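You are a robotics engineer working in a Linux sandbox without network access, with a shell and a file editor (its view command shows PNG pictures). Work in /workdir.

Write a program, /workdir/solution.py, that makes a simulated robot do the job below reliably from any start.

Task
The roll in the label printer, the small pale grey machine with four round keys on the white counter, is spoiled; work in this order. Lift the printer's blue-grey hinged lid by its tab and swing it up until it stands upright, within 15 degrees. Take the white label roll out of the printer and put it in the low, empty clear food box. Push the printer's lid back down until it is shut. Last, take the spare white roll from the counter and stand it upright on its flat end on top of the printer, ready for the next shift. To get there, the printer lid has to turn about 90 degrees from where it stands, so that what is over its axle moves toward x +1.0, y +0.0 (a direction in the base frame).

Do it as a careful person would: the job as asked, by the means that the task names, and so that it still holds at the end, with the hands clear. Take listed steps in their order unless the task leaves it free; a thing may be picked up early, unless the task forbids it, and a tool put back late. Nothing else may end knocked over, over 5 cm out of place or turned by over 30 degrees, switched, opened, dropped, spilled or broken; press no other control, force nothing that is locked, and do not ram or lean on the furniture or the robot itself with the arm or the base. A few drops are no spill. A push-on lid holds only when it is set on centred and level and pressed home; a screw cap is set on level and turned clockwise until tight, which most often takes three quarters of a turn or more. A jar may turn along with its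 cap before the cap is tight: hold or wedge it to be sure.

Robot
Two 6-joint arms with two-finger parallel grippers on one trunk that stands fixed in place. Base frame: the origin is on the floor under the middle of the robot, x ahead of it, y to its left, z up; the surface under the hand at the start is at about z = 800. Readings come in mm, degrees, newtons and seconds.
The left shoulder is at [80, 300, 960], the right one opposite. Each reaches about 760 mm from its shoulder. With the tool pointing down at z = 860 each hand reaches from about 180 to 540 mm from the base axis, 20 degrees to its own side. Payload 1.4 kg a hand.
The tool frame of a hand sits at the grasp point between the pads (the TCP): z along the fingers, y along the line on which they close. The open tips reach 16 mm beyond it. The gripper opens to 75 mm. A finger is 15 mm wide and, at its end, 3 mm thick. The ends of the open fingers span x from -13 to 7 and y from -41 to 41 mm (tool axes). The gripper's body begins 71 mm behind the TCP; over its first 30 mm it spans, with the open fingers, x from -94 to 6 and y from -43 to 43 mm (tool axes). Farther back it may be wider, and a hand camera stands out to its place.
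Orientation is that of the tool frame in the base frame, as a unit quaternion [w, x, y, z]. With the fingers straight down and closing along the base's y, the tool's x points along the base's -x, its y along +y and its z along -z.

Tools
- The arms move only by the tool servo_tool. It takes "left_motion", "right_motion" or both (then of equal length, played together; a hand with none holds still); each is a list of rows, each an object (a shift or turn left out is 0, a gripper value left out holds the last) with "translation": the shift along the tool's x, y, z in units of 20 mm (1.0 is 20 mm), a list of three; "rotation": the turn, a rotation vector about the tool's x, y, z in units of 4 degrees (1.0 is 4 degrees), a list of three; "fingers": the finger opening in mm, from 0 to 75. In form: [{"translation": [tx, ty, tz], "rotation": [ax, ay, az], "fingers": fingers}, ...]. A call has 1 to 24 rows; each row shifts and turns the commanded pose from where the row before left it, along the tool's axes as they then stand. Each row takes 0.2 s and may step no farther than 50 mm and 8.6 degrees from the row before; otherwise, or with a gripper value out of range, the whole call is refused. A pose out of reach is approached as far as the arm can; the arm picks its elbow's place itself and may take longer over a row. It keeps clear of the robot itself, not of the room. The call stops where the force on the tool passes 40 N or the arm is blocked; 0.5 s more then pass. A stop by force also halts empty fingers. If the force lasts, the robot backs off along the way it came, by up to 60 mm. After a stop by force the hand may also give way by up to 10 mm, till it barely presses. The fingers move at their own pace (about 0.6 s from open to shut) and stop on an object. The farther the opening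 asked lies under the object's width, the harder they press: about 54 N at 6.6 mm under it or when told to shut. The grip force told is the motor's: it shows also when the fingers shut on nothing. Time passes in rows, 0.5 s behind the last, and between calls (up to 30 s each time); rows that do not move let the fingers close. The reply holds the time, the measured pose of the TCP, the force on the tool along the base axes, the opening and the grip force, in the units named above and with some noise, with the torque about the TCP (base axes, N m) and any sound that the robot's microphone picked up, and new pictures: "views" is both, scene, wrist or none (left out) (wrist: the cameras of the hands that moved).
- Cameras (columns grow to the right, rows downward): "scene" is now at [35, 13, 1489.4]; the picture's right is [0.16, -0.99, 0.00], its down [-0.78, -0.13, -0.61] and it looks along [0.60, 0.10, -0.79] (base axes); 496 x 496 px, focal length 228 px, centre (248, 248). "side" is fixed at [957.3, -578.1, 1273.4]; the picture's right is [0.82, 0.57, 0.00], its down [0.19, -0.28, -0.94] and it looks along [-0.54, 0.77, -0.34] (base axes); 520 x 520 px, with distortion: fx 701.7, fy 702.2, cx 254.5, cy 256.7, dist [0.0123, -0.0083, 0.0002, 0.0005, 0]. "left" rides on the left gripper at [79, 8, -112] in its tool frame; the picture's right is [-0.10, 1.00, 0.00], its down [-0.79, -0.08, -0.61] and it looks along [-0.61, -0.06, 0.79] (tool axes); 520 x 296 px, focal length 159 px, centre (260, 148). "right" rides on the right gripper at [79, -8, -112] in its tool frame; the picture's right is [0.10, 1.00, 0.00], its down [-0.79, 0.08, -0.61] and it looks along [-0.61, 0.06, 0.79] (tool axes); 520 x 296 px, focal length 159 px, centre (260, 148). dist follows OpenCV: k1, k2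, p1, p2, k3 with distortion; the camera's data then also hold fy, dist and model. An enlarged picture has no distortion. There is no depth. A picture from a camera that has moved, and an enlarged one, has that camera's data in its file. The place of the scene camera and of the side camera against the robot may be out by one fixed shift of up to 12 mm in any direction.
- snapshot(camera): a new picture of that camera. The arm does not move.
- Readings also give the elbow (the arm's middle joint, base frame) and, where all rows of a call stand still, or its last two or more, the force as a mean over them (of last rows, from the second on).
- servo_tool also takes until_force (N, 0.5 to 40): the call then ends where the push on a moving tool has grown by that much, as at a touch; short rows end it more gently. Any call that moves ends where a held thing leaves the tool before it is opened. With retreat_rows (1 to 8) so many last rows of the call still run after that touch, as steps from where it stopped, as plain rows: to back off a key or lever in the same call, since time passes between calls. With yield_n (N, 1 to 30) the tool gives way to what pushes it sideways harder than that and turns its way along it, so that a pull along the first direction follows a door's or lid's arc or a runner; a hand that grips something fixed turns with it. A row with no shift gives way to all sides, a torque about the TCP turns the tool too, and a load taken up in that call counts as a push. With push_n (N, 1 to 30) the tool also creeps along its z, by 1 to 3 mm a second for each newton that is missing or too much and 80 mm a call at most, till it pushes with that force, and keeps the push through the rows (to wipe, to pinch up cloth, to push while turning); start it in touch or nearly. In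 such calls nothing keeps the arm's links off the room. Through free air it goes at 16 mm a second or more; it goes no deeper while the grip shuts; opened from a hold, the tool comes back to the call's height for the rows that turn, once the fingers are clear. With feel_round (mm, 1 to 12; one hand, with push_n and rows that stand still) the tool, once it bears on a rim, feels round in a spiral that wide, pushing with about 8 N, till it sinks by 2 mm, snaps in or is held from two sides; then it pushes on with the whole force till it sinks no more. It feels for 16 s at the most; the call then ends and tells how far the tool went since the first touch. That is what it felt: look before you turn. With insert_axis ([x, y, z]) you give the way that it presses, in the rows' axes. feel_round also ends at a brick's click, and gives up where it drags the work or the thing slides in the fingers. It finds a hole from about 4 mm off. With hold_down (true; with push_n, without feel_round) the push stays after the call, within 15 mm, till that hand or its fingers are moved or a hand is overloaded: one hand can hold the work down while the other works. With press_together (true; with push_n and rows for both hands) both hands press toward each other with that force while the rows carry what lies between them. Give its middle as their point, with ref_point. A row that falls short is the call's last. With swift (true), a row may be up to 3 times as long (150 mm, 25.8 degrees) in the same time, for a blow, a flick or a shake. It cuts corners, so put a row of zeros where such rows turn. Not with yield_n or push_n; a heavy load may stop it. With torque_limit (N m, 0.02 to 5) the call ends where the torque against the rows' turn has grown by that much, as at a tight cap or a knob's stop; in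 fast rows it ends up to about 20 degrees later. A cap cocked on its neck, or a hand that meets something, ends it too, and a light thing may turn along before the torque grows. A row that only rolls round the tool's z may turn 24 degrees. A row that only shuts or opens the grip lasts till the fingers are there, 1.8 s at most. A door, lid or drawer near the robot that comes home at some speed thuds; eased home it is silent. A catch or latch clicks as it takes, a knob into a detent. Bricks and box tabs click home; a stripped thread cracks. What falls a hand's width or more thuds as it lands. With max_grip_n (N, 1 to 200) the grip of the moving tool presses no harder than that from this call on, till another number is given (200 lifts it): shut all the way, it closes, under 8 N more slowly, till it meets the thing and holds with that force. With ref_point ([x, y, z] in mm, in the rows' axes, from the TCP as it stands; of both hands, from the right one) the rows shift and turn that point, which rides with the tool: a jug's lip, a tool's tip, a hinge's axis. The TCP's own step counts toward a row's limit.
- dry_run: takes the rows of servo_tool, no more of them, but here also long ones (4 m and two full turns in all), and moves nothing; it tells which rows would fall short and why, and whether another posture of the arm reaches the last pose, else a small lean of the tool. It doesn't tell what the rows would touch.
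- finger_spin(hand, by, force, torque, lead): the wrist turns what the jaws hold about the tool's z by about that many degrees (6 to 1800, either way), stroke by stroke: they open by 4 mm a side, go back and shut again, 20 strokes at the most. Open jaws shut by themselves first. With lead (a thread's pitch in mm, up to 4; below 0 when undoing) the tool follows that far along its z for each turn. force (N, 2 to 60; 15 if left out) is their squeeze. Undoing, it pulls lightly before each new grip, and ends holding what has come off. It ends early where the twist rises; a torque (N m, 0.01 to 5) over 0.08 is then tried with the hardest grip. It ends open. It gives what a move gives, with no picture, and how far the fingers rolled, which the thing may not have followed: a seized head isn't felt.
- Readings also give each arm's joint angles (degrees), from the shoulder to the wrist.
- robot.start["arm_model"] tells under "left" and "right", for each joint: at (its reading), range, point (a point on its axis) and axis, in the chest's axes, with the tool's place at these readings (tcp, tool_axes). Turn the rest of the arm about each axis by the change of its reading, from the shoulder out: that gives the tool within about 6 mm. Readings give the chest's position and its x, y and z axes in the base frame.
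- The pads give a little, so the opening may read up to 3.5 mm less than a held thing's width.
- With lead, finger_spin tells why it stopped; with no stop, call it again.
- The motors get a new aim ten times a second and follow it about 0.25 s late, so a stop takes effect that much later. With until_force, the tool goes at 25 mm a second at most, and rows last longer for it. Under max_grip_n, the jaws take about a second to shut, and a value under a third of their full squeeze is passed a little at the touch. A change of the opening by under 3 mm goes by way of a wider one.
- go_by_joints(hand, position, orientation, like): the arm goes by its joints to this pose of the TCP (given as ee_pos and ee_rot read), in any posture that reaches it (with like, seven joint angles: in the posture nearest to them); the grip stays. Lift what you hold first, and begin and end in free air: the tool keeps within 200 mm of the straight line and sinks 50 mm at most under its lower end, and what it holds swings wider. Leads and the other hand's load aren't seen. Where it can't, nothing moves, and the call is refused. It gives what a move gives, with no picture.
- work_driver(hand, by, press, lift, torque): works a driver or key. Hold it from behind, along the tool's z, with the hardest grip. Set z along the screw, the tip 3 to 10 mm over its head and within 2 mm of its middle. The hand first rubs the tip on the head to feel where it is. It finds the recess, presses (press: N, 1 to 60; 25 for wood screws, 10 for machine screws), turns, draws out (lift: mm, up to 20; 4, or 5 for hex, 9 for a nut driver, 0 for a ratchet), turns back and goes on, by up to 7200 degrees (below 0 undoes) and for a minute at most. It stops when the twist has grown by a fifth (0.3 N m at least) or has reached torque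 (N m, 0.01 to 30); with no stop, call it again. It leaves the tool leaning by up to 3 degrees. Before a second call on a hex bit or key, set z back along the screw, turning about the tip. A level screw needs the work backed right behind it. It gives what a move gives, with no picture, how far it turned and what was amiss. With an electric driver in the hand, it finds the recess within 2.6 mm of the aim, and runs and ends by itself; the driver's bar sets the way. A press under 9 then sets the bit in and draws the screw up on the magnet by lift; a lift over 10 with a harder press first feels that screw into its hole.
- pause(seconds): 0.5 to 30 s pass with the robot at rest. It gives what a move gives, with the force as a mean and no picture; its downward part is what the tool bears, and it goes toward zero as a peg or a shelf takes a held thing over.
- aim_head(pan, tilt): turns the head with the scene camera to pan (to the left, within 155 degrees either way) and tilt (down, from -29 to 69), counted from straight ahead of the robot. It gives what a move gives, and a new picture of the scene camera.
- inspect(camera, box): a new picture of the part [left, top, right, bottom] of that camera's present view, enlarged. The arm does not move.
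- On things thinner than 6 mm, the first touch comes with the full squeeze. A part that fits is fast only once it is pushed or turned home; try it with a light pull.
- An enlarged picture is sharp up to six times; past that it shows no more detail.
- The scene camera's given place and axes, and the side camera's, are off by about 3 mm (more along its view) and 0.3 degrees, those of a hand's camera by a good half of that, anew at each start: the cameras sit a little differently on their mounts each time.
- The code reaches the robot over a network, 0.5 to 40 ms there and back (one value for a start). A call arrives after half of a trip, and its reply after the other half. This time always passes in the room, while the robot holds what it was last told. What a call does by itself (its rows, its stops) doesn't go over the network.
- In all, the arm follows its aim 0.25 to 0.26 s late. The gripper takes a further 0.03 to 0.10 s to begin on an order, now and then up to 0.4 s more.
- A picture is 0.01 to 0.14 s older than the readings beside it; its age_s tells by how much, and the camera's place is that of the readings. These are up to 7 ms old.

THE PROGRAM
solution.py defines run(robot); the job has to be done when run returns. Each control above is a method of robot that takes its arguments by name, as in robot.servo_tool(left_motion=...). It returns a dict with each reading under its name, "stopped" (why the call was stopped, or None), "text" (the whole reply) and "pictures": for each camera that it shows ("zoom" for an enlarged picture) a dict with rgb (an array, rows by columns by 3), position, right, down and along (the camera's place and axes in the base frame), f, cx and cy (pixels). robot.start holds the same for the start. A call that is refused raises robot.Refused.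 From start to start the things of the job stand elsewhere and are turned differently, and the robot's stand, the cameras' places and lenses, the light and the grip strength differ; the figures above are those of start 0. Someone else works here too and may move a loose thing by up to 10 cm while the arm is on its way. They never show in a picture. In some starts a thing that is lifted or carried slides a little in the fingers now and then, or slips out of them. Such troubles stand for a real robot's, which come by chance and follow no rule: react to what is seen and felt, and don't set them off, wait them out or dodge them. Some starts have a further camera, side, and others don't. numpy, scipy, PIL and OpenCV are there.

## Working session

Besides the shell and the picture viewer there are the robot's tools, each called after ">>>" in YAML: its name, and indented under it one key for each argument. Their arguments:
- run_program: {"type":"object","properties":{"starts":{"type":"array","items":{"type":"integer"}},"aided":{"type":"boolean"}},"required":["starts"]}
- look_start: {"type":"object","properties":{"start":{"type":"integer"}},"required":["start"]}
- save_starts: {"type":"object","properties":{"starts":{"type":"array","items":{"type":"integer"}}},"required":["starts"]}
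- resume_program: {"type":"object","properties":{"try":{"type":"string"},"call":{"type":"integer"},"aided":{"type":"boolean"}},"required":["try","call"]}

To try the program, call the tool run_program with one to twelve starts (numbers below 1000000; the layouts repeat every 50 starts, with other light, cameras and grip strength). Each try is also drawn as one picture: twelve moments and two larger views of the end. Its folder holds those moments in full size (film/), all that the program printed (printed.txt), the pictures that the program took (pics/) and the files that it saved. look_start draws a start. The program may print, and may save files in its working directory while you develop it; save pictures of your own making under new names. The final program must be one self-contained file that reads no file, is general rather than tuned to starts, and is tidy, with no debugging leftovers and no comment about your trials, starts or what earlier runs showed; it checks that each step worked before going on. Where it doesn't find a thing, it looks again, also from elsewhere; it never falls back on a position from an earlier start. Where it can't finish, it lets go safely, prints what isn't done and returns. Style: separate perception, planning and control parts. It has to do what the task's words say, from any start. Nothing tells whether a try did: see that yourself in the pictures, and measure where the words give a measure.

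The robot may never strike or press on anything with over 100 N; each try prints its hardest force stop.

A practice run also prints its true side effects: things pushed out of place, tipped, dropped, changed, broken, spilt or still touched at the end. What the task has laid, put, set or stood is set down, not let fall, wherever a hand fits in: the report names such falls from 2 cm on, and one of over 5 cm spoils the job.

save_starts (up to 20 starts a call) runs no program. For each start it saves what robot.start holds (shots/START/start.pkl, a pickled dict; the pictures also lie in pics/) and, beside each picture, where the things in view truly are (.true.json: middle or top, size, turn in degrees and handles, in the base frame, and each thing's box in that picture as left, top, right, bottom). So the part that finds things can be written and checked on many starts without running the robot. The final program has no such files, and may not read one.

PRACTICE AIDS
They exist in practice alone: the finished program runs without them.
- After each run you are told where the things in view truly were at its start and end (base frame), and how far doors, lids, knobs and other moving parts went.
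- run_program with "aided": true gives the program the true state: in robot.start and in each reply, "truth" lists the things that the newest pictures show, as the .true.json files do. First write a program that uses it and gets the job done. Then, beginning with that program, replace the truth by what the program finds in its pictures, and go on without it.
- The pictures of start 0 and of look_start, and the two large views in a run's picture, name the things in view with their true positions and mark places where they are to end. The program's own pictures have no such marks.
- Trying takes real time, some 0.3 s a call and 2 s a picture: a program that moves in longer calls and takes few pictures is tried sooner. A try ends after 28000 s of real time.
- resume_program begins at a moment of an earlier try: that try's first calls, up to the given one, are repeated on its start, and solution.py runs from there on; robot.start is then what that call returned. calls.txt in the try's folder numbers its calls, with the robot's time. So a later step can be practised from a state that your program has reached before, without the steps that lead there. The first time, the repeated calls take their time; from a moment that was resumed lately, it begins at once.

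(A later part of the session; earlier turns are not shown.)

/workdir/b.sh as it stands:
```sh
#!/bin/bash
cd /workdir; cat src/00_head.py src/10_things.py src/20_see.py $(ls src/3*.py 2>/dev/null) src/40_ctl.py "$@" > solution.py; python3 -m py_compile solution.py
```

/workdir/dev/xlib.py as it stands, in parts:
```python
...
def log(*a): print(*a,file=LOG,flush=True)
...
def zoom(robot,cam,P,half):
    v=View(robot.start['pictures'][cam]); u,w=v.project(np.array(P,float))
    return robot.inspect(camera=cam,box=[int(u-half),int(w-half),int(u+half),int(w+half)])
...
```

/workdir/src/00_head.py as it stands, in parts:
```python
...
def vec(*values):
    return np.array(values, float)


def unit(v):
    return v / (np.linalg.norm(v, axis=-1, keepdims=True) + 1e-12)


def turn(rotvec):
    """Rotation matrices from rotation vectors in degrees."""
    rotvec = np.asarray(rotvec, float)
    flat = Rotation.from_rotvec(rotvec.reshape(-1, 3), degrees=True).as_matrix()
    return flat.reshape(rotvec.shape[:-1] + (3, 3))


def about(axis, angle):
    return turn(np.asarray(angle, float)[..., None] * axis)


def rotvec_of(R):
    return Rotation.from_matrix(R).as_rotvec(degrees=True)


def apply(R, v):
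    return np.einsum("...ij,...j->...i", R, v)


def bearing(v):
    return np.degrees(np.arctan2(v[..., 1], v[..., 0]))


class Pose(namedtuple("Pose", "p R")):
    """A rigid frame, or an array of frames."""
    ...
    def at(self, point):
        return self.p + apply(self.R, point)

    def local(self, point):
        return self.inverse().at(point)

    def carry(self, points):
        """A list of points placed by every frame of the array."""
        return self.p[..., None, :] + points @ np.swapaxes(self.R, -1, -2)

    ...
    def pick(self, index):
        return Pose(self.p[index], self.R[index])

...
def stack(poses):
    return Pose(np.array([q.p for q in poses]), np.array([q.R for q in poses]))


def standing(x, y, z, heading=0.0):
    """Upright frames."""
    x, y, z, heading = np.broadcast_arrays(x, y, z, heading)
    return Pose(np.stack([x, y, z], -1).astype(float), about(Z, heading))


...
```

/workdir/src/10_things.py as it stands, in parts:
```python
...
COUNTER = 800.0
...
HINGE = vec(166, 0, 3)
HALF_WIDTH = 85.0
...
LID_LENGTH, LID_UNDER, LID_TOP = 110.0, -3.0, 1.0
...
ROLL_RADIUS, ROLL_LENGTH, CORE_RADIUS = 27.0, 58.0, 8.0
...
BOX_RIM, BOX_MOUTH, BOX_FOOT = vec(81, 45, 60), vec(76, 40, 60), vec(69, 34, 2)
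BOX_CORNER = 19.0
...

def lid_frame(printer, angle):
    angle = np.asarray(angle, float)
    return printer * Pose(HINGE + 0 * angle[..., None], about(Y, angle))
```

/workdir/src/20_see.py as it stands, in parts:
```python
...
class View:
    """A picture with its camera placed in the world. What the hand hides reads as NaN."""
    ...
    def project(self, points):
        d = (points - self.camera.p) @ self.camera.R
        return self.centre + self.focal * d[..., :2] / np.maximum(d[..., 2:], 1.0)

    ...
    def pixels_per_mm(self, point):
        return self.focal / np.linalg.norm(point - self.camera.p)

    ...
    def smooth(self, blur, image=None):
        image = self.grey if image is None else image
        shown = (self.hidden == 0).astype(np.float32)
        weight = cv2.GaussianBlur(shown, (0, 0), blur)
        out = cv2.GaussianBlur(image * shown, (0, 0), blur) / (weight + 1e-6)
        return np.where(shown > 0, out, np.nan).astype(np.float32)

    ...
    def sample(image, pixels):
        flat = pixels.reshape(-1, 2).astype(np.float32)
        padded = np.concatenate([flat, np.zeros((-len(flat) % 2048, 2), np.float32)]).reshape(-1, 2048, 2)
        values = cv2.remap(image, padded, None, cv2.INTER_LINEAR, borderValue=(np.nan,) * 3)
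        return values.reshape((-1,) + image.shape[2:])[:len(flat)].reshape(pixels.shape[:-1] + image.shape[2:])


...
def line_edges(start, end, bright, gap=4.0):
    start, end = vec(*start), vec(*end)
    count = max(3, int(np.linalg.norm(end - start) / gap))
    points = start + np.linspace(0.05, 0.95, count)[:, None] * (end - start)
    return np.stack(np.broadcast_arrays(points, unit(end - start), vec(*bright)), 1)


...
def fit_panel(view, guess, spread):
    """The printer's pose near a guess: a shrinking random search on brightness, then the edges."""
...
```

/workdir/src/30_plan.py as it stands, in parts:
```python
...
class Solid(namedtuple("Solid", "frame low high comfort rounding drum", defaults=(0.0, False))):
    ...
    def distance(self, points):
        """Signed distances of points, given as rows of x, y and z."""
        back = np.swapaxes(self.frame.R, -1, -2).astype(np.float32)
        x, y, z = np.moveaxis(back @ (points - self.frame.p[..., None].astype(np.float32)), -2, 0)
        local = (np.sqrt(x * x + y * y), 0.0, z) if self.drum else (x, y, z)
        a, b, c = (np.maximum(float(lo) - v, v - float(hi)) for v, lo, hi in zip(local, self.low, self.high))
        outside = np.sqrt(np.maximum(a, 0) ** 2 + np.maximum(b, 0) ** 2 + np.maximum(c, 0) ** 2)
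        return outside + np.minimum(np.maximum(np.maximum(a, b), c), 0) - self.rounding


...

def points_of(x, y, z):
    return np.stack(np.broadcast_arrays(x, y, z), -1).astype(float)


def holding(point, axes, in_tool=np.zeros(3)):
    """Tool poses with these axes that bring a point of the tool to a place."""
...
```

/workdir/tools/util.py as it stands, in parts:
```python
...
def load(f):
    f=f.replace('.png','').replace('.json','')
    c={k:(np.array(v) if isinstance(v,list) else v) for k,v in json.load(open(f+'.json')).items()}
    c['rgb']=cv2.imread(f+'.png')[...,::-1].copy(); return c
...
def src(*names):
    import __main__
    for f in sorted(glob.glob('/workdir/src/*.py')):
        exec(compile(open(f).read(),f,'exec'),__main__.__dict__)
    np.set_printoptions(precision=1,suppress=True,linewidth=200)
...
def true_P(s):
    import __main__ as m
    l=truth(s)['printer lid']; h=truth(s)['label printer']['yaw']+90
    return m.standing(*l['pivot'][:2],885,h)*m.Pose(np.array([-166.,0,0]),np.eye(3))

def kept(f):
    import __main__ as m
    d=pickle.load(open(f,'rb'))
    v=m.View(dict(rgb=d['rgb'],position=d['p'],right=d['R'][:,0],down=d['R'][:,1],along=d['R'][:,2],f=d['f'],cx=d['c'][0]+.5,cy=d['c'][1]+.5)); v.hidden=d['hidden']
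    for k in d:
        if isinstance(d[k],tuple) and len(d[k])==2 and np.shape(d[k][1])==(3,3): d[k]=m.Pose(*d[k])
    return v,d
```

View /workdir/view/a.png

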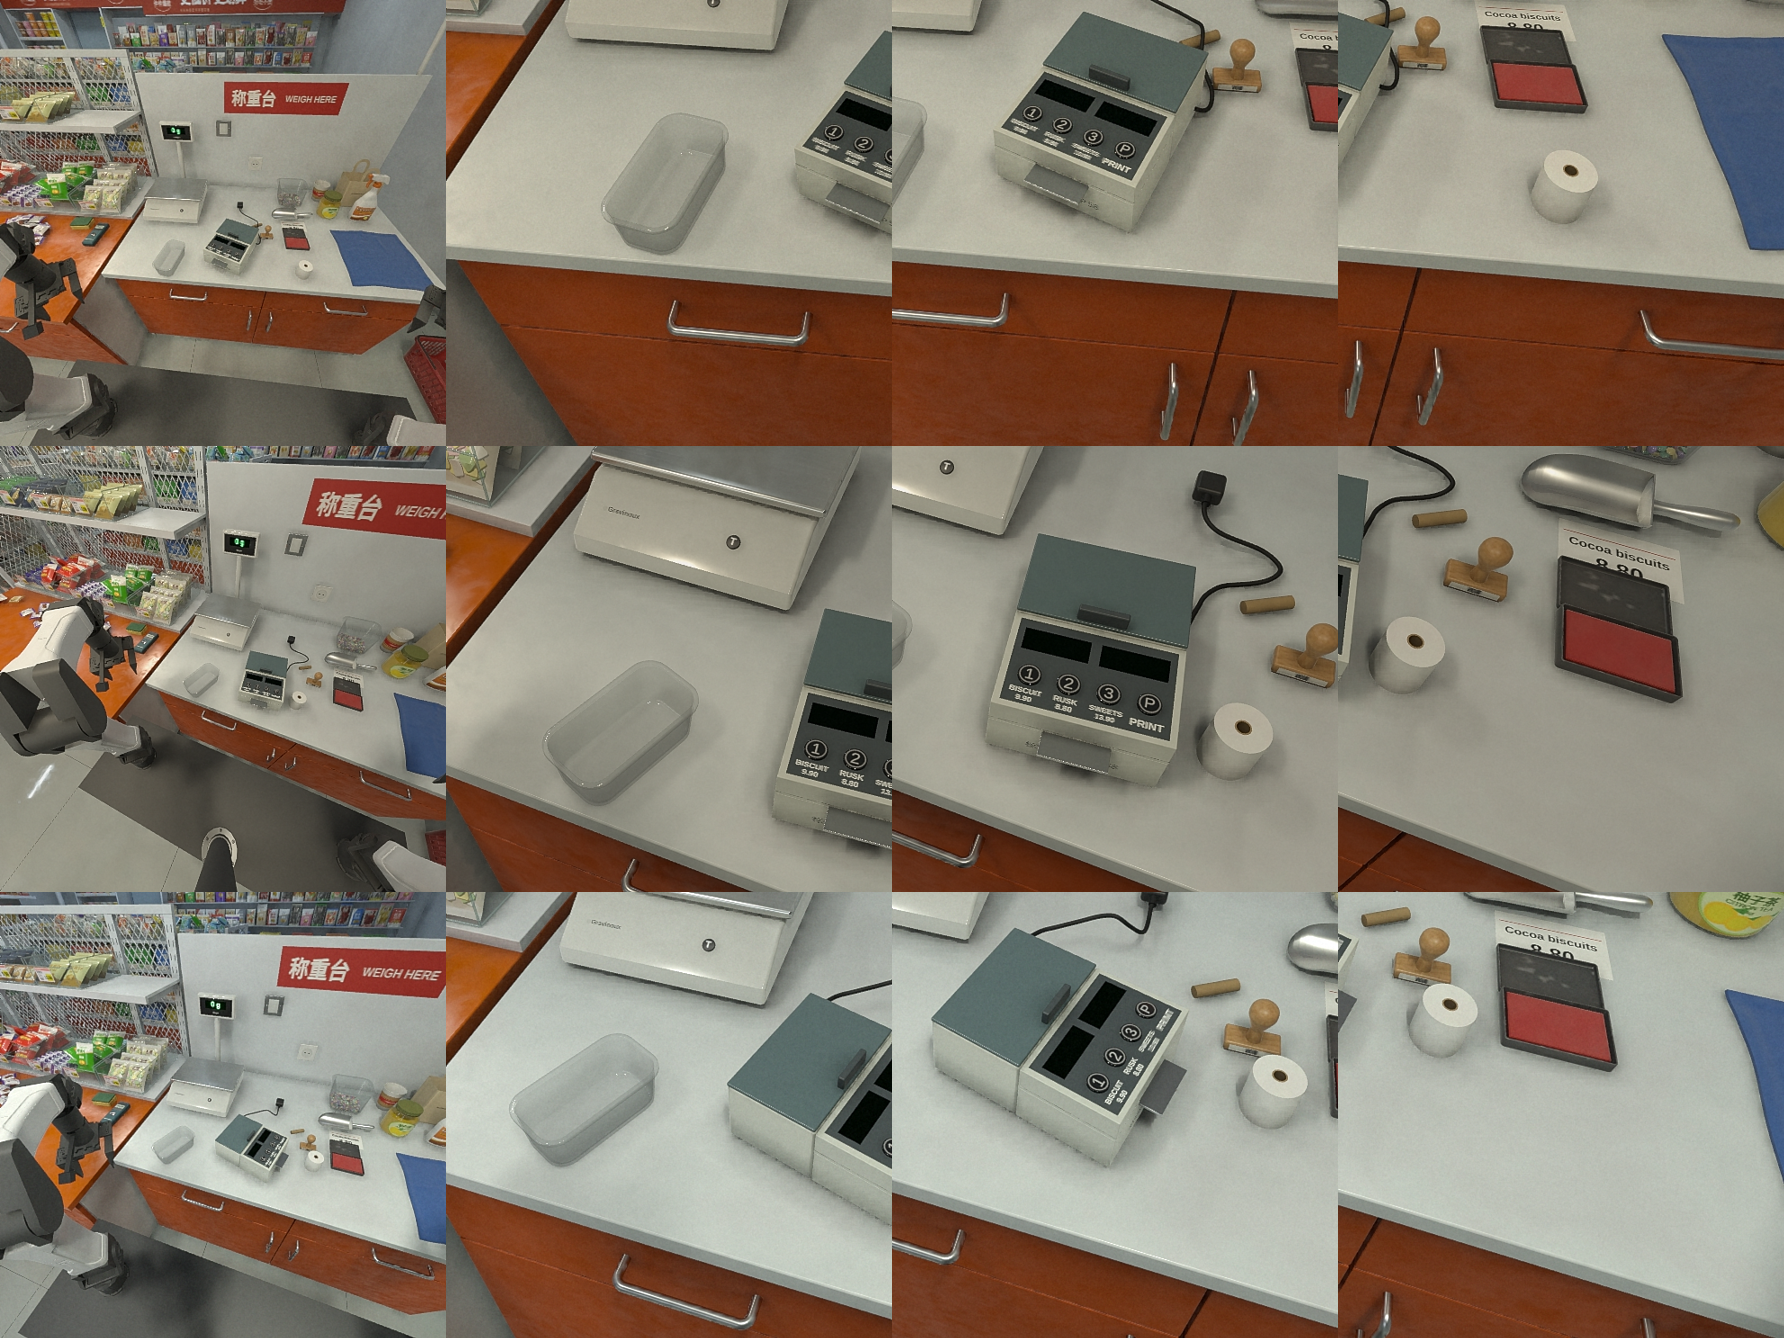

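View /workdir/view/b.png

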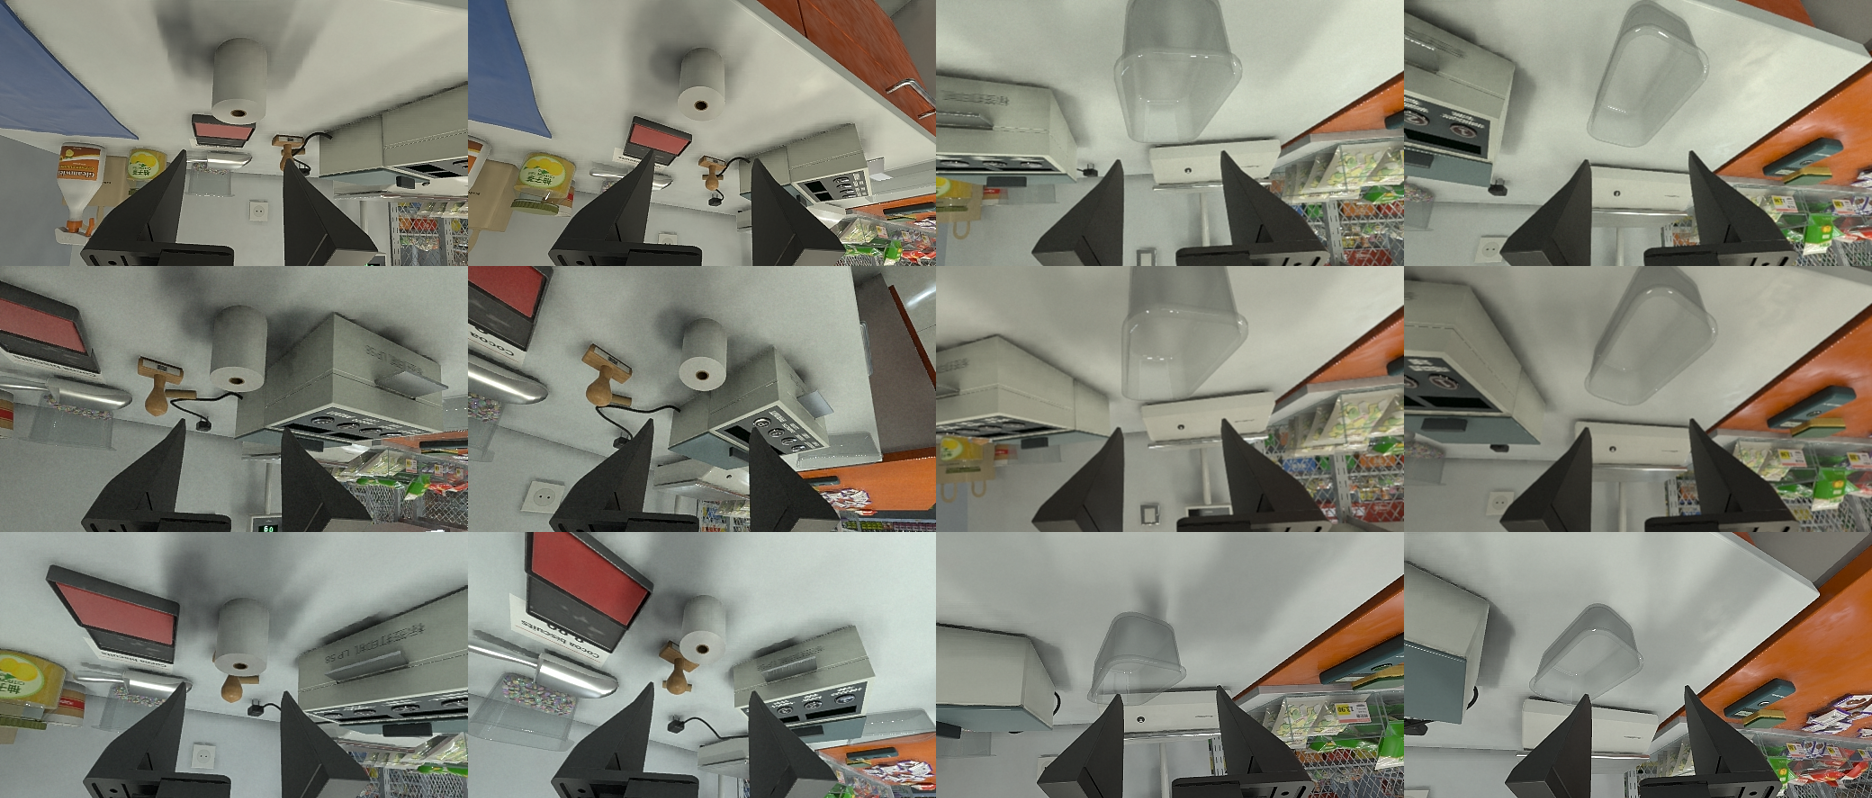

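```bash
cd /workdir; python3 - <<'E'
p='src/00_head.py'; s=open(p).read()
s=s.replace('''def about(axis, angle):
    return turn(np.asarray(angle, float)[..., None] * axis)
''','''def about(axis, angle):
    """Rotation matrices about one axis, for an array of angles."""
    angle, cross = np.radians(angle)[..., None, None], np.cross(np.eye(3), axis)
    return np.eye(3) + np.sin(angle) * cross + (1 - np.cos(angle)) * (cross @ cross)


def facing(axis, toward):
    """Axes with z along the axis and x as near as can be to a direction."""
    y = unit(np.cross(axis, toward))
    return np.stack(np.broadcast_arrays(np.cross(y, axis), y, axis), -1)
''')
s=s.replace('''def unit(v):''','''def points_of(x, y, z):
    return np.stack(np.broadcast_arrays(x, y, z), -1).astype(float)


def unit(v):''')
s=s.replace("np.stack([x, y, z], -1).astype(float), about(Z, heading))","points_of(x, y, z), about(Z, heading))")
open(p,'w').write(s)
p='src/30_plan.py'; s=open(p).read()
s=s.replace('''def points_of(x, y, z):
    return np.stack(np.broadcast_arrays(x, y, z), -1).astype(float)


''','')
open(p,'w').write(s)
p='src/10_things.py'; s=open(p).read()
s=s.replace('''def lid_frame(printer, angle):''','''def resting_rolls(x, y, level, heading=None):
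    """Rolls on a level surface: standing, or lying with their axis along a heading."""
    if heading is None:
        return standing(x, y, level + ROLL_LENGTH / 2)
    return standing(x, y, level + ROLL_RADIUS, heading) * Pose(np.zeros(3), about(Y, 90.0))


def is_upright(roll):
    return abs(roll.R[2, 2]) > 0.95


def lid_frame(printer, angle):''')
open(p,'w').write(s)
E
cat > src/21_shapes.py <<'E'


# ---- Pale things on a pale counter: matching outlines to the directions of edges ----

# Points and tangents of a thing's edges, how much each counts, and points on its plain faces.
Outline = namedtuple("Outline", "points tangents weights faces")
Match = namedtuple("Match", "pose score")


class Matcher:
    """Scores outlines against one view."""

    def __init__(self, view, scale):
        self.view, self.scale, self.fields = view, scale, {}
        gy, gx = np.gradient(view.smooth(max(1.0, 0.9 * scale), 100 * np.log(view.grey + 25)))
        power = gx ** 2 + gy ** 2
        floor = max(5 * np.nanpercentile(power, 30), (0.35 / scale) ** 2)
        self.directions = np.nan_to_num(np.dstack([gx ** 2 - gy ** 2, 2 * gx * gy]) / (power + floor)[..., None])
        self.directions *= np.nan_to_num(power / (power + 12 * floor) + 0.5)[..., None] / 1.2
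        self.unseen = np.where(np.isfinite(power), 0, np.nan).astype(np.float32)
        colour = np.log(cv2.GaussianBlur(view.rgb, (0, 0), 1.5 * scale) + 8)
        pale = (view.grey > np.percentile(view.grey, 60)) & (np.ptp(colour, axis=2) < 0.45)
        colour -= np.median(colour[pale] if pale.any() else colour.reshape(-1, 3), 0)
        self.teal = np.clip((colour[..., 1:].mean(2) - colour[..., 0]) / 0.13, 0, 1) + self.unseen
        self.tinted = np.clip(np.ptp(colour, axis=2) / 0.12 - 0.6, 0, 1) + self.unseen
        self.shade = -colour.mean(2) + self.unseen
        self.unlike_paper = np.maximum(self.tinted, np.clip((self.shade - 0.6) / 0.3, 0, 1))

    def field(self, blur):
        if blur not in self.fields:
            spread = cv2.GaussianBlur(self.directions, (0, 0), blur * self.scale)
            self.fields[blur] = (spread * math.hypot(1, blur / 2.5) + self.unseen[..., None]).astype(np.float32)
        return self.fields[blur]

    def edge_score(self, outline, blur):
        pixels = self.view.project(outline.points)
        u, v = np.moveaxis(unit(self.view.project(outline.points + outline.tangents) - pixels), -1, 0)
        field = self.view.sample(self.field(blur), pixels)
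        agreement = field[..., 0] * (v * v - u * u) - field[..., 1] * 2 * u * v
        seen = np.isfinite(agreement) * outline.weights
        return (np.nan_to_num(agreement) * seen).sum(-1) / np.maximum(seen.sum(-1), 0.75 * outline.weights.sum(-1))

    def mean_at(self, image, points, unseen=0.0):
        return np.nan_to_num(self.view.sample(image, self.view.project(points)), nan=unseen).mean(-1)

    def score(self, shape, poses, blur):
        scores = []
        for part in np.array_split(np.arange(len(poses.p)), len(poses.p) // 3000 + 1):
            outline = shape(poses.pick(part), self.view.camera.p)
            scores.append(self.edge_score(outline, blur) - 0.5 * self.mean_at(self.unlike_paper, outline.faces))
        return np.concatenate(scores)

    def refine(self, shape, guess, spread):
        """The best pose near a guess; the spread is of shifts and turns along the world's axes."""
        random, spread = np.random.default_rng(0), np.asarray(spread, float) + 1e-3
        mean, extent = np.zeros(6), np.diag(spread)
        for blur in (3, 2, 1.2, 0.7, 0.7, 0.7):
            changes = mean + random.normal(size=(300, 6)) @ extent.T
            poses = Pose(guess.p + changes[:, :3], turn(changes[:, 3:]) @ guess.R)
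            order = np.argsort(0.004 * ((changes / spread) ** 2).sum(1) - self.score(shape, poses, blur))
            best = changes[order[:20]]
            mean, extent = best.mean(0), np.linalg.cholesky(1.5 * np.cov(best.T) + np.diag(spread / 50) ** 2)
        pose = Pose(guess.p + mean[:3], turn(mean[3:]) @ guess.R)
        return Match(pose, self.score(shape, stack([pose]), 0.7)[0])

    def find(self, shape, poses, spread, count=5):
        """The best separate matches among candidate poses, refined."""
        poses = poses.pick(np.isfinite(self.view.sample(self.unseen, self.view.project(poses.p))))
        scores, matches = self.score(shape, poses, 3) if len(poses.p) else np.zeros(0), []
        while len(matches) < count and np.isfinite(scores).any():
            best = poses.pick(np.argmax(scores))
            scores[np.linalg.norm(poses.p - best.p, axis=1) < 18] = -np.inf
            matches.append(self.refine(shape, best, spread))
        return sorted(matches, key=lambda match: -match.score)


def roll_outline(rolls, eye):
    """The rims, the sides and the core of rolls as seen from a point."""
    axis = rolls.R[..., 2] * np.sign(((eye - rolls.p) * rolls.R[..., 2]).sum(-1, keepdims=True))
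    frames = Pose(rolls.p, facing(axis, eye - rolls.p))
    out, _, up = frames.local(eye).T[..., None]
    half, end = np.arccos(np.clip(ROLL_RADIUS / out, -1, 0.9)), ROLL_LENGTH / 2
    end_seen = np.clip((up - end) / np.hypot(out, up) / 0.25, 0, 1)
    shares, ring = np.linspace(-0.92, 0.92, 12), np.linspace(0, 2 * math.pi, 8, endpoint=False) + 0 * half

    def arc(angles, radius, height, weight):
        cos, sin = np.cos(angles), np.sin(angles)
        return points_of(radius * cos, radius * sin, height), points_of(-sin, cos, 0), weight + 0 * cos

    parts = [arc(half * shares, ROLL_RADIUS, end, 1), arc(half * shares, ROLL_RADIUS, -end, 1),
             arc(math.pi + (math.pi - half) * shares, ROLL_RADIUS, end, end_seen),
             arc(ring, CORE_RADIUS, end, 1.5 * end_seen)]
    for sign in (1, -1):
        side = arc(sign * half + np.zeros(8), ROLL_RADIUS, np.linspace(-25, 25, 8), 1.5 * out / np.hypot(out, up))
        parts.append((side[0], Z + 0 * side[0], side[2]))
    points, tangents, weights = (np.concatenate(part, 1) for part in zip(*parts))
    faces = [arc(half * shares[2:10:2], ROLL_RADIUS, z, 1)[0] for z in (-18, 0, 18)] + [arc(ring, 19, end, 1)[0]]
    return Outline(frames.carry(points), tangents @ np.swapaxes(frames.R, 1, 2), weights,
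                   frames.carry(np.concatenate(faces, 1)))


def rounded_rectangle(size, corner):
    """Points along a level outline, and the outward normals there."""
    x, y = size[:2] - corner
    quarter = ([(x, t * y, 0) for t in (0.25, 0.75)] + [(x, y, a) for a in (15, 45, 75)]
               + [(t * x, y, 90) for t in (0.1, 0.3, 0.5, 0.7, 0.9)])
    centres, normals = np.array(quarter) * vec(1, 1, 0), apply(about(Z, np.array(quarter)[:, 2]), X)
    mirrors = np.array([(1, 1, 1), (-1, 1, 1), (1, -1, 1), (-1, -1, 1)])[:, None]
    return ((centres + corner * normals + size[2] * Z) * mirrors).reshape(-1, 3), (normals * mirrors).reshape(-1, 3)


BOX_EDGES = [np.concatenate(part) for part in zip(rounded_rectangle(BOX_RIM - vec(0.7, 0.7, 2), BOX_CORNER + 2),
                                                  rounded_rectangle(BOX_FOOT, BOX_CORNER - 2))]
BOX_FACES = np.array([(x, y, z) for x in (-55, -20, 20, 55) for y in (-24, 24) for z in (2, 45)], float)


def box_outline(boxes, eye):
    """The rim, and the side of the foot that faces the eye."""
    points, normals = boxes.carry(BOX_EDGES[0]), BOX_EDGES[1] @ np.swapaxes(boxes.R, 1, 2)
    faces_eye = np.clip((unit(eye - points) * normals).sum(-1) / 0.15, 0, 1)
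    weights = np.where(BOX_EDGES[0][:, 2] > 30, 1.0, faces_eye)
    return Outline(points, np.cross(Z, normals), weights, boxes.carry(BOX_FACES))


def grid_over(centre, reach, gap, headings=(0.0,)):
    """Columns of x, y and heading that cover a square."""
    steps = np.arange(-reach, reach + 1, gap)
    return [a.ravel() for a in np.meshgrid(centre[0] + steps, centre[1] + steps, headings)]


def find_box(view, centre, reach):
    x, y, heading = grid_over(centre, reach, 8, np.arange(0, 180, 7.5))
    matcher = Matcher(view, view.pixels_per_mm(centre))
    return matcher.find(box_outline, standing(x, y, COUNTER, heading), (5, 5, 2, 0, 0, 5))


def find_rolls(view, centre, reach, level, lying):
    matcher = Matcher(view, view.pixels_per_mm(centre))
    x, y, heading = grid_over(centre, reach, 6, np.arange(0, 180, 15.0) if lying else (0.0,))
    rolls = resting_rolls(x, y, level, heading if lying else None)
    return matcher.find(roll_outline, rolls, (4, 4, 2, 0, 0, 8 * lying))


LID_EDGES = np.concatenate(
    [line_edges((-LID_LENGTH, -HALF_WIDTH, 0), (-LID_LENGTH, HALF_WIDTH, 0), -X, 6)]
    + [line_edges((-LID_LENGTH, sign * HALF_WIDTH, 0), (-20, sign * HALF_WIDTH, 0), sign * Y, 6) for sign in (1, -1)])
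LID_FACE = np.array([(x, y, 0) for x in np.arange(-102, -10, 15) for y in np.arange(-75, 76, 25)], float)


def lid_angle(view, printer):
    """The lid's angle that best explains the edges and the blue-grey colour, and its score."""
    angles = np.arange(-2, 108, 0.5)
    lids = lid_frame(printer, angles) * Pose((LID_UNDER + LID_TOP) / 2 * Z, np.eye(3))
    matcher = Matcher(view, view.pixels_per_mm(printer.at(HINGE)))
    outline = Outline(lids.carry(LID_EDGES[:, 0]), LID_EDGES[:, 1] @ np.swapaxes(lids.R, 1, 2),
                      np.ones(len(LID_EDGES)), lids.carry(LID_FACE))
    beyond = lids.carry(LID_EDGES[:, 0] + 9 * LID_EDGES[:, 2])
    scores = (matcher.edge_score(outline, 1.2) + matcher.mean_at(matcher.teal, outline.faces, 0.5)
              - 0.5 * matcher.mean_at(matcher.teal, beyond))
    return angles[np.argmax(scores)], scores.max()


E
sed -i 's#src/20_see.py#src/2*.py#' b.sh
cat > /tmp/t4.py <<'E'
exec(open('/workdir/tools/util.py').read()); src()
import time
def T(d,n): return [t for t in d['truth'] if t['name']==n][0]
for s in (63,71,82):
    v,d=kept(f'runs/011_start{s}/zoom0.pkl'); b=T(d,'sample box'); t=time.time()
    m=find_box(v,vec(520,280,800),220); print(s,'box',m[0].pose.p-[*b['centre'][:2],800],round((bearing(m[0].pose.R[:,0])-b['yaw']+90)%180-90,1),[round(x.score,2) for x in m if x is m[0] or np.linalg.norm(x.pose.p-m[0].pose.p)>15],'%.1fs'%(time.time()-t))
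    for n in ('box0','box1'):
        v,d=kept(f'runs/011_start{s}/{n}.pkl'); m=find_box(v,vec(*b['centre']),130); print('  ',n,m[0].pose.p-[*b['centre'][:2],800],round((bearing(m[0].pose.R[:,0])-b['yaw']+90)%180-90,1),[round(x.score,2) for x in m if x is m[0] or np.linalg.norm(x.pose.p-m[0].pose.p)>15])
    r=vec(*T(d,'label roll')['centre'])
    for n,c,reach in (('zoom2',vec(520,-280,800),230),('zoom1',vec(520,0,800),230),('zoom0',vec(520,280,800),230),('roll0',r,130),('roll1',r,130)):
        v,d=kept(f'runs/011_start{s}/{n}.pkl'); t=time.time()
        m=find_rolls(v,c,reach,800,False); l=find_rolls(v,c,reach,800,True)
        print('  ',n,m[0].pose.p-r,[round(x.score,2) for x in m if x is m[0] or np.linalg.norm(x.pose.p-m[0].pose.p)>15],'lying',[round(x.score,2) for x in l],'%.1fs'%(time.time()-t))
    v,d=kept(f'runs/011_start{s}/zoom1.pkl'); f=fit_panel(v,true_P(s%50),(8,8,6,.3,.3,4)); print('   lid',lid_angle(v,f.pose),f.support,f.pose.p-true_P(s%50).p)
for f in sorted(glob.glob('runs/010_start46/pics/*zoom.png'))[11:14]:
    v=View(load(f)); ft=fit_panel(v,true_P(46),(8,8,6,.3,.3,4)); print(f,v.camera.p,ft.support,lid_angle(v,ft.pose))
E
python3 /tmp/t4.py 2>&1 | sed 's/np.float64//g;s/np.float32//g'
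```

```text
63 box [ 1.3 -1.7  3.1] -0.1 [(0.73), (0.51), (0.45), (0.38)] 1.9s
   box0 [-3.7 -0.1  2.5] -1.4 [(0.82), (0.45), (0.41), (0.4), (0.39)]
   box1 [-2.1 -1.4  1.7] -2.1 [(0.77), (0.59), (0.53), (0.47), (0.4)]
   zoom2 [ 3.  -4.3  1.3] [(0.85), (0.19), (0.18), (0.18)] lying [(0.41), (0.4), (0.32), (0.28), (0.21)] 1.6s
   zoom1 [  0.9 281.4   0.5] [(0.21), (0.2), (0.17), (0.13), (0.13)] lying [(0.38), (0.36), (0.35), (0.3), (0.27)] 1.7s
   zoom0 [-46.8 557.3   0.1] [(0.18), (0.18), (0.17), (0.16)] lying [(0.51), (0.48), (0.39), (0.3), (0.2)] 1.7s
   roll0 [-1.1  2.4 -3.5] [(0.81), (0.24), (0.2), (0.19), (0.18)] lying [(0.39), (0.37), (0.35), (0.35), (0.35)] 0.8s
   roll1 [-2.3 -1.1 -3.2] [(0.78), (0.25), (0.18), (0.18), (0.17)] lying [(0.45), (0.35), (0.35), (0.33), (0.31)] 0.7s
   lid ((-0.5), (2.0764354171194297)) 1.0 [ 1.7 -2.3  3.1]
71 box [-6.4  9.6  4.2] 0.3 [(0.79), (0.67), (0.57), (0.54), (0.51)] 1.9s
   box0 [-16.3  61.8   2.8] -62.6 [(0.45), (0.44), (0.43), (0.42), (0.38)]
   box1 [-19.8   6.   -4.3] -3.3 [(0.64), (0.45), (0.39), (0.37)]
   zoom2 [-3.7  6.   0.7] [(1.02), (0.24), (0.24), (0.22), (0.2)] lying [(0.45), (0.37), (0.35), (0.35), (0.3)] 1.5s
   zoom1 [-3.6  6.2  0.5] [(0.98), (0.28), (0.27), (0.26), (0.22)] lying [(0.49), (0.45), (0.36), (0.36), (0.32)] 1.4s
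   zoom0 [220.6 337.1   0. ] [(0.27), (0.25), (0.24), (0.21), (0.21)] lying [(0.46), (0.45), (0.38), (0.36), (0.34)] 1.3s
   roll0 [ 1.2  2.4 -0.9] [(0.84), (0.26), (0.25), (0.24), (0.2)] lying [(0.48), (0.37), (0.36), (0.32), (0.3)] 0.6s
   roll1 [ 0.7  0.7 -1.7] [(0.93), (0.31), (0.28), (0.28), (0.2)] lying [(0.43), (0.39), (0.38), (0.34), (0.34)] 0.6s
   lid ((-0.5), (2.0877849595817115)) 1.0 [-7.1  7.   5.9]
82 box [ 6.8 13.8  0.7] 1.1 [(0.69), (0.51), (0.44), (0.36), (0.35)] 1.8s
   box0 [103.1 -53.3  -0.4] -0.7 [(0.7), (0.61), (0.47), (0.45)]
   box1 [ 81.2 -44.3   2.2] 2.0 [(0.8), (0.6), (0.54), (0.49)]
   zoom2 [10.4  5.7  1.1] [(0.98), (0.25), (0.24), (0.2)] lying [(0.52), (0.45), (0.34), (0.33), (0.27)] 1.5s
   zoom1 [8.5 6.5 3.4] [(0.96), (0.26), (0.25), (0.23)] lying [(0.49), (0.45), (0.44), (0.39), (0.33)] 1.7s
   zoom0 [-82.1 290.3  -0.4] [(0.26), (0.24), (0.22), (0.21), (0.17)] lying [(0.4), (0.35), (0.34), (0.34), (0.3)] 1.7s
   roll0 [17.7 11.7  3.7] [(0.49), (0.33), (0.31), (0.3), (0.23)] lying [(0.52), (0.5), (0.37), (0.35), (0.25)] 0.8s
   roll1 [10.2  6.5  0.7] [(0.72), (0.2), (0.16), (0.16), (0.14)] lying [(0.43), (0.29), (0.26), (0.25), (0.23)] 0.8s
   lid ((0.0), (2.001315225825439)) 0.9965986394557823 [5.4 8.3 8.1]
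runs/010_start46/pics/068_zoom.png [  34.    12.9 1488.2] 1.0 ((80.0), (1.9589545952429326))
runs/010_start46/pics/069_zoom.png [  34.    12.9 1488.2] 0.8899521531100478 ((79.0), (1.2612972243897762))
runs/010_start46/pics/085_zoom.png [-257.1  922.6 1473.5] 0.18545454545454546 ((87.5), (1.1181103924053992))
```

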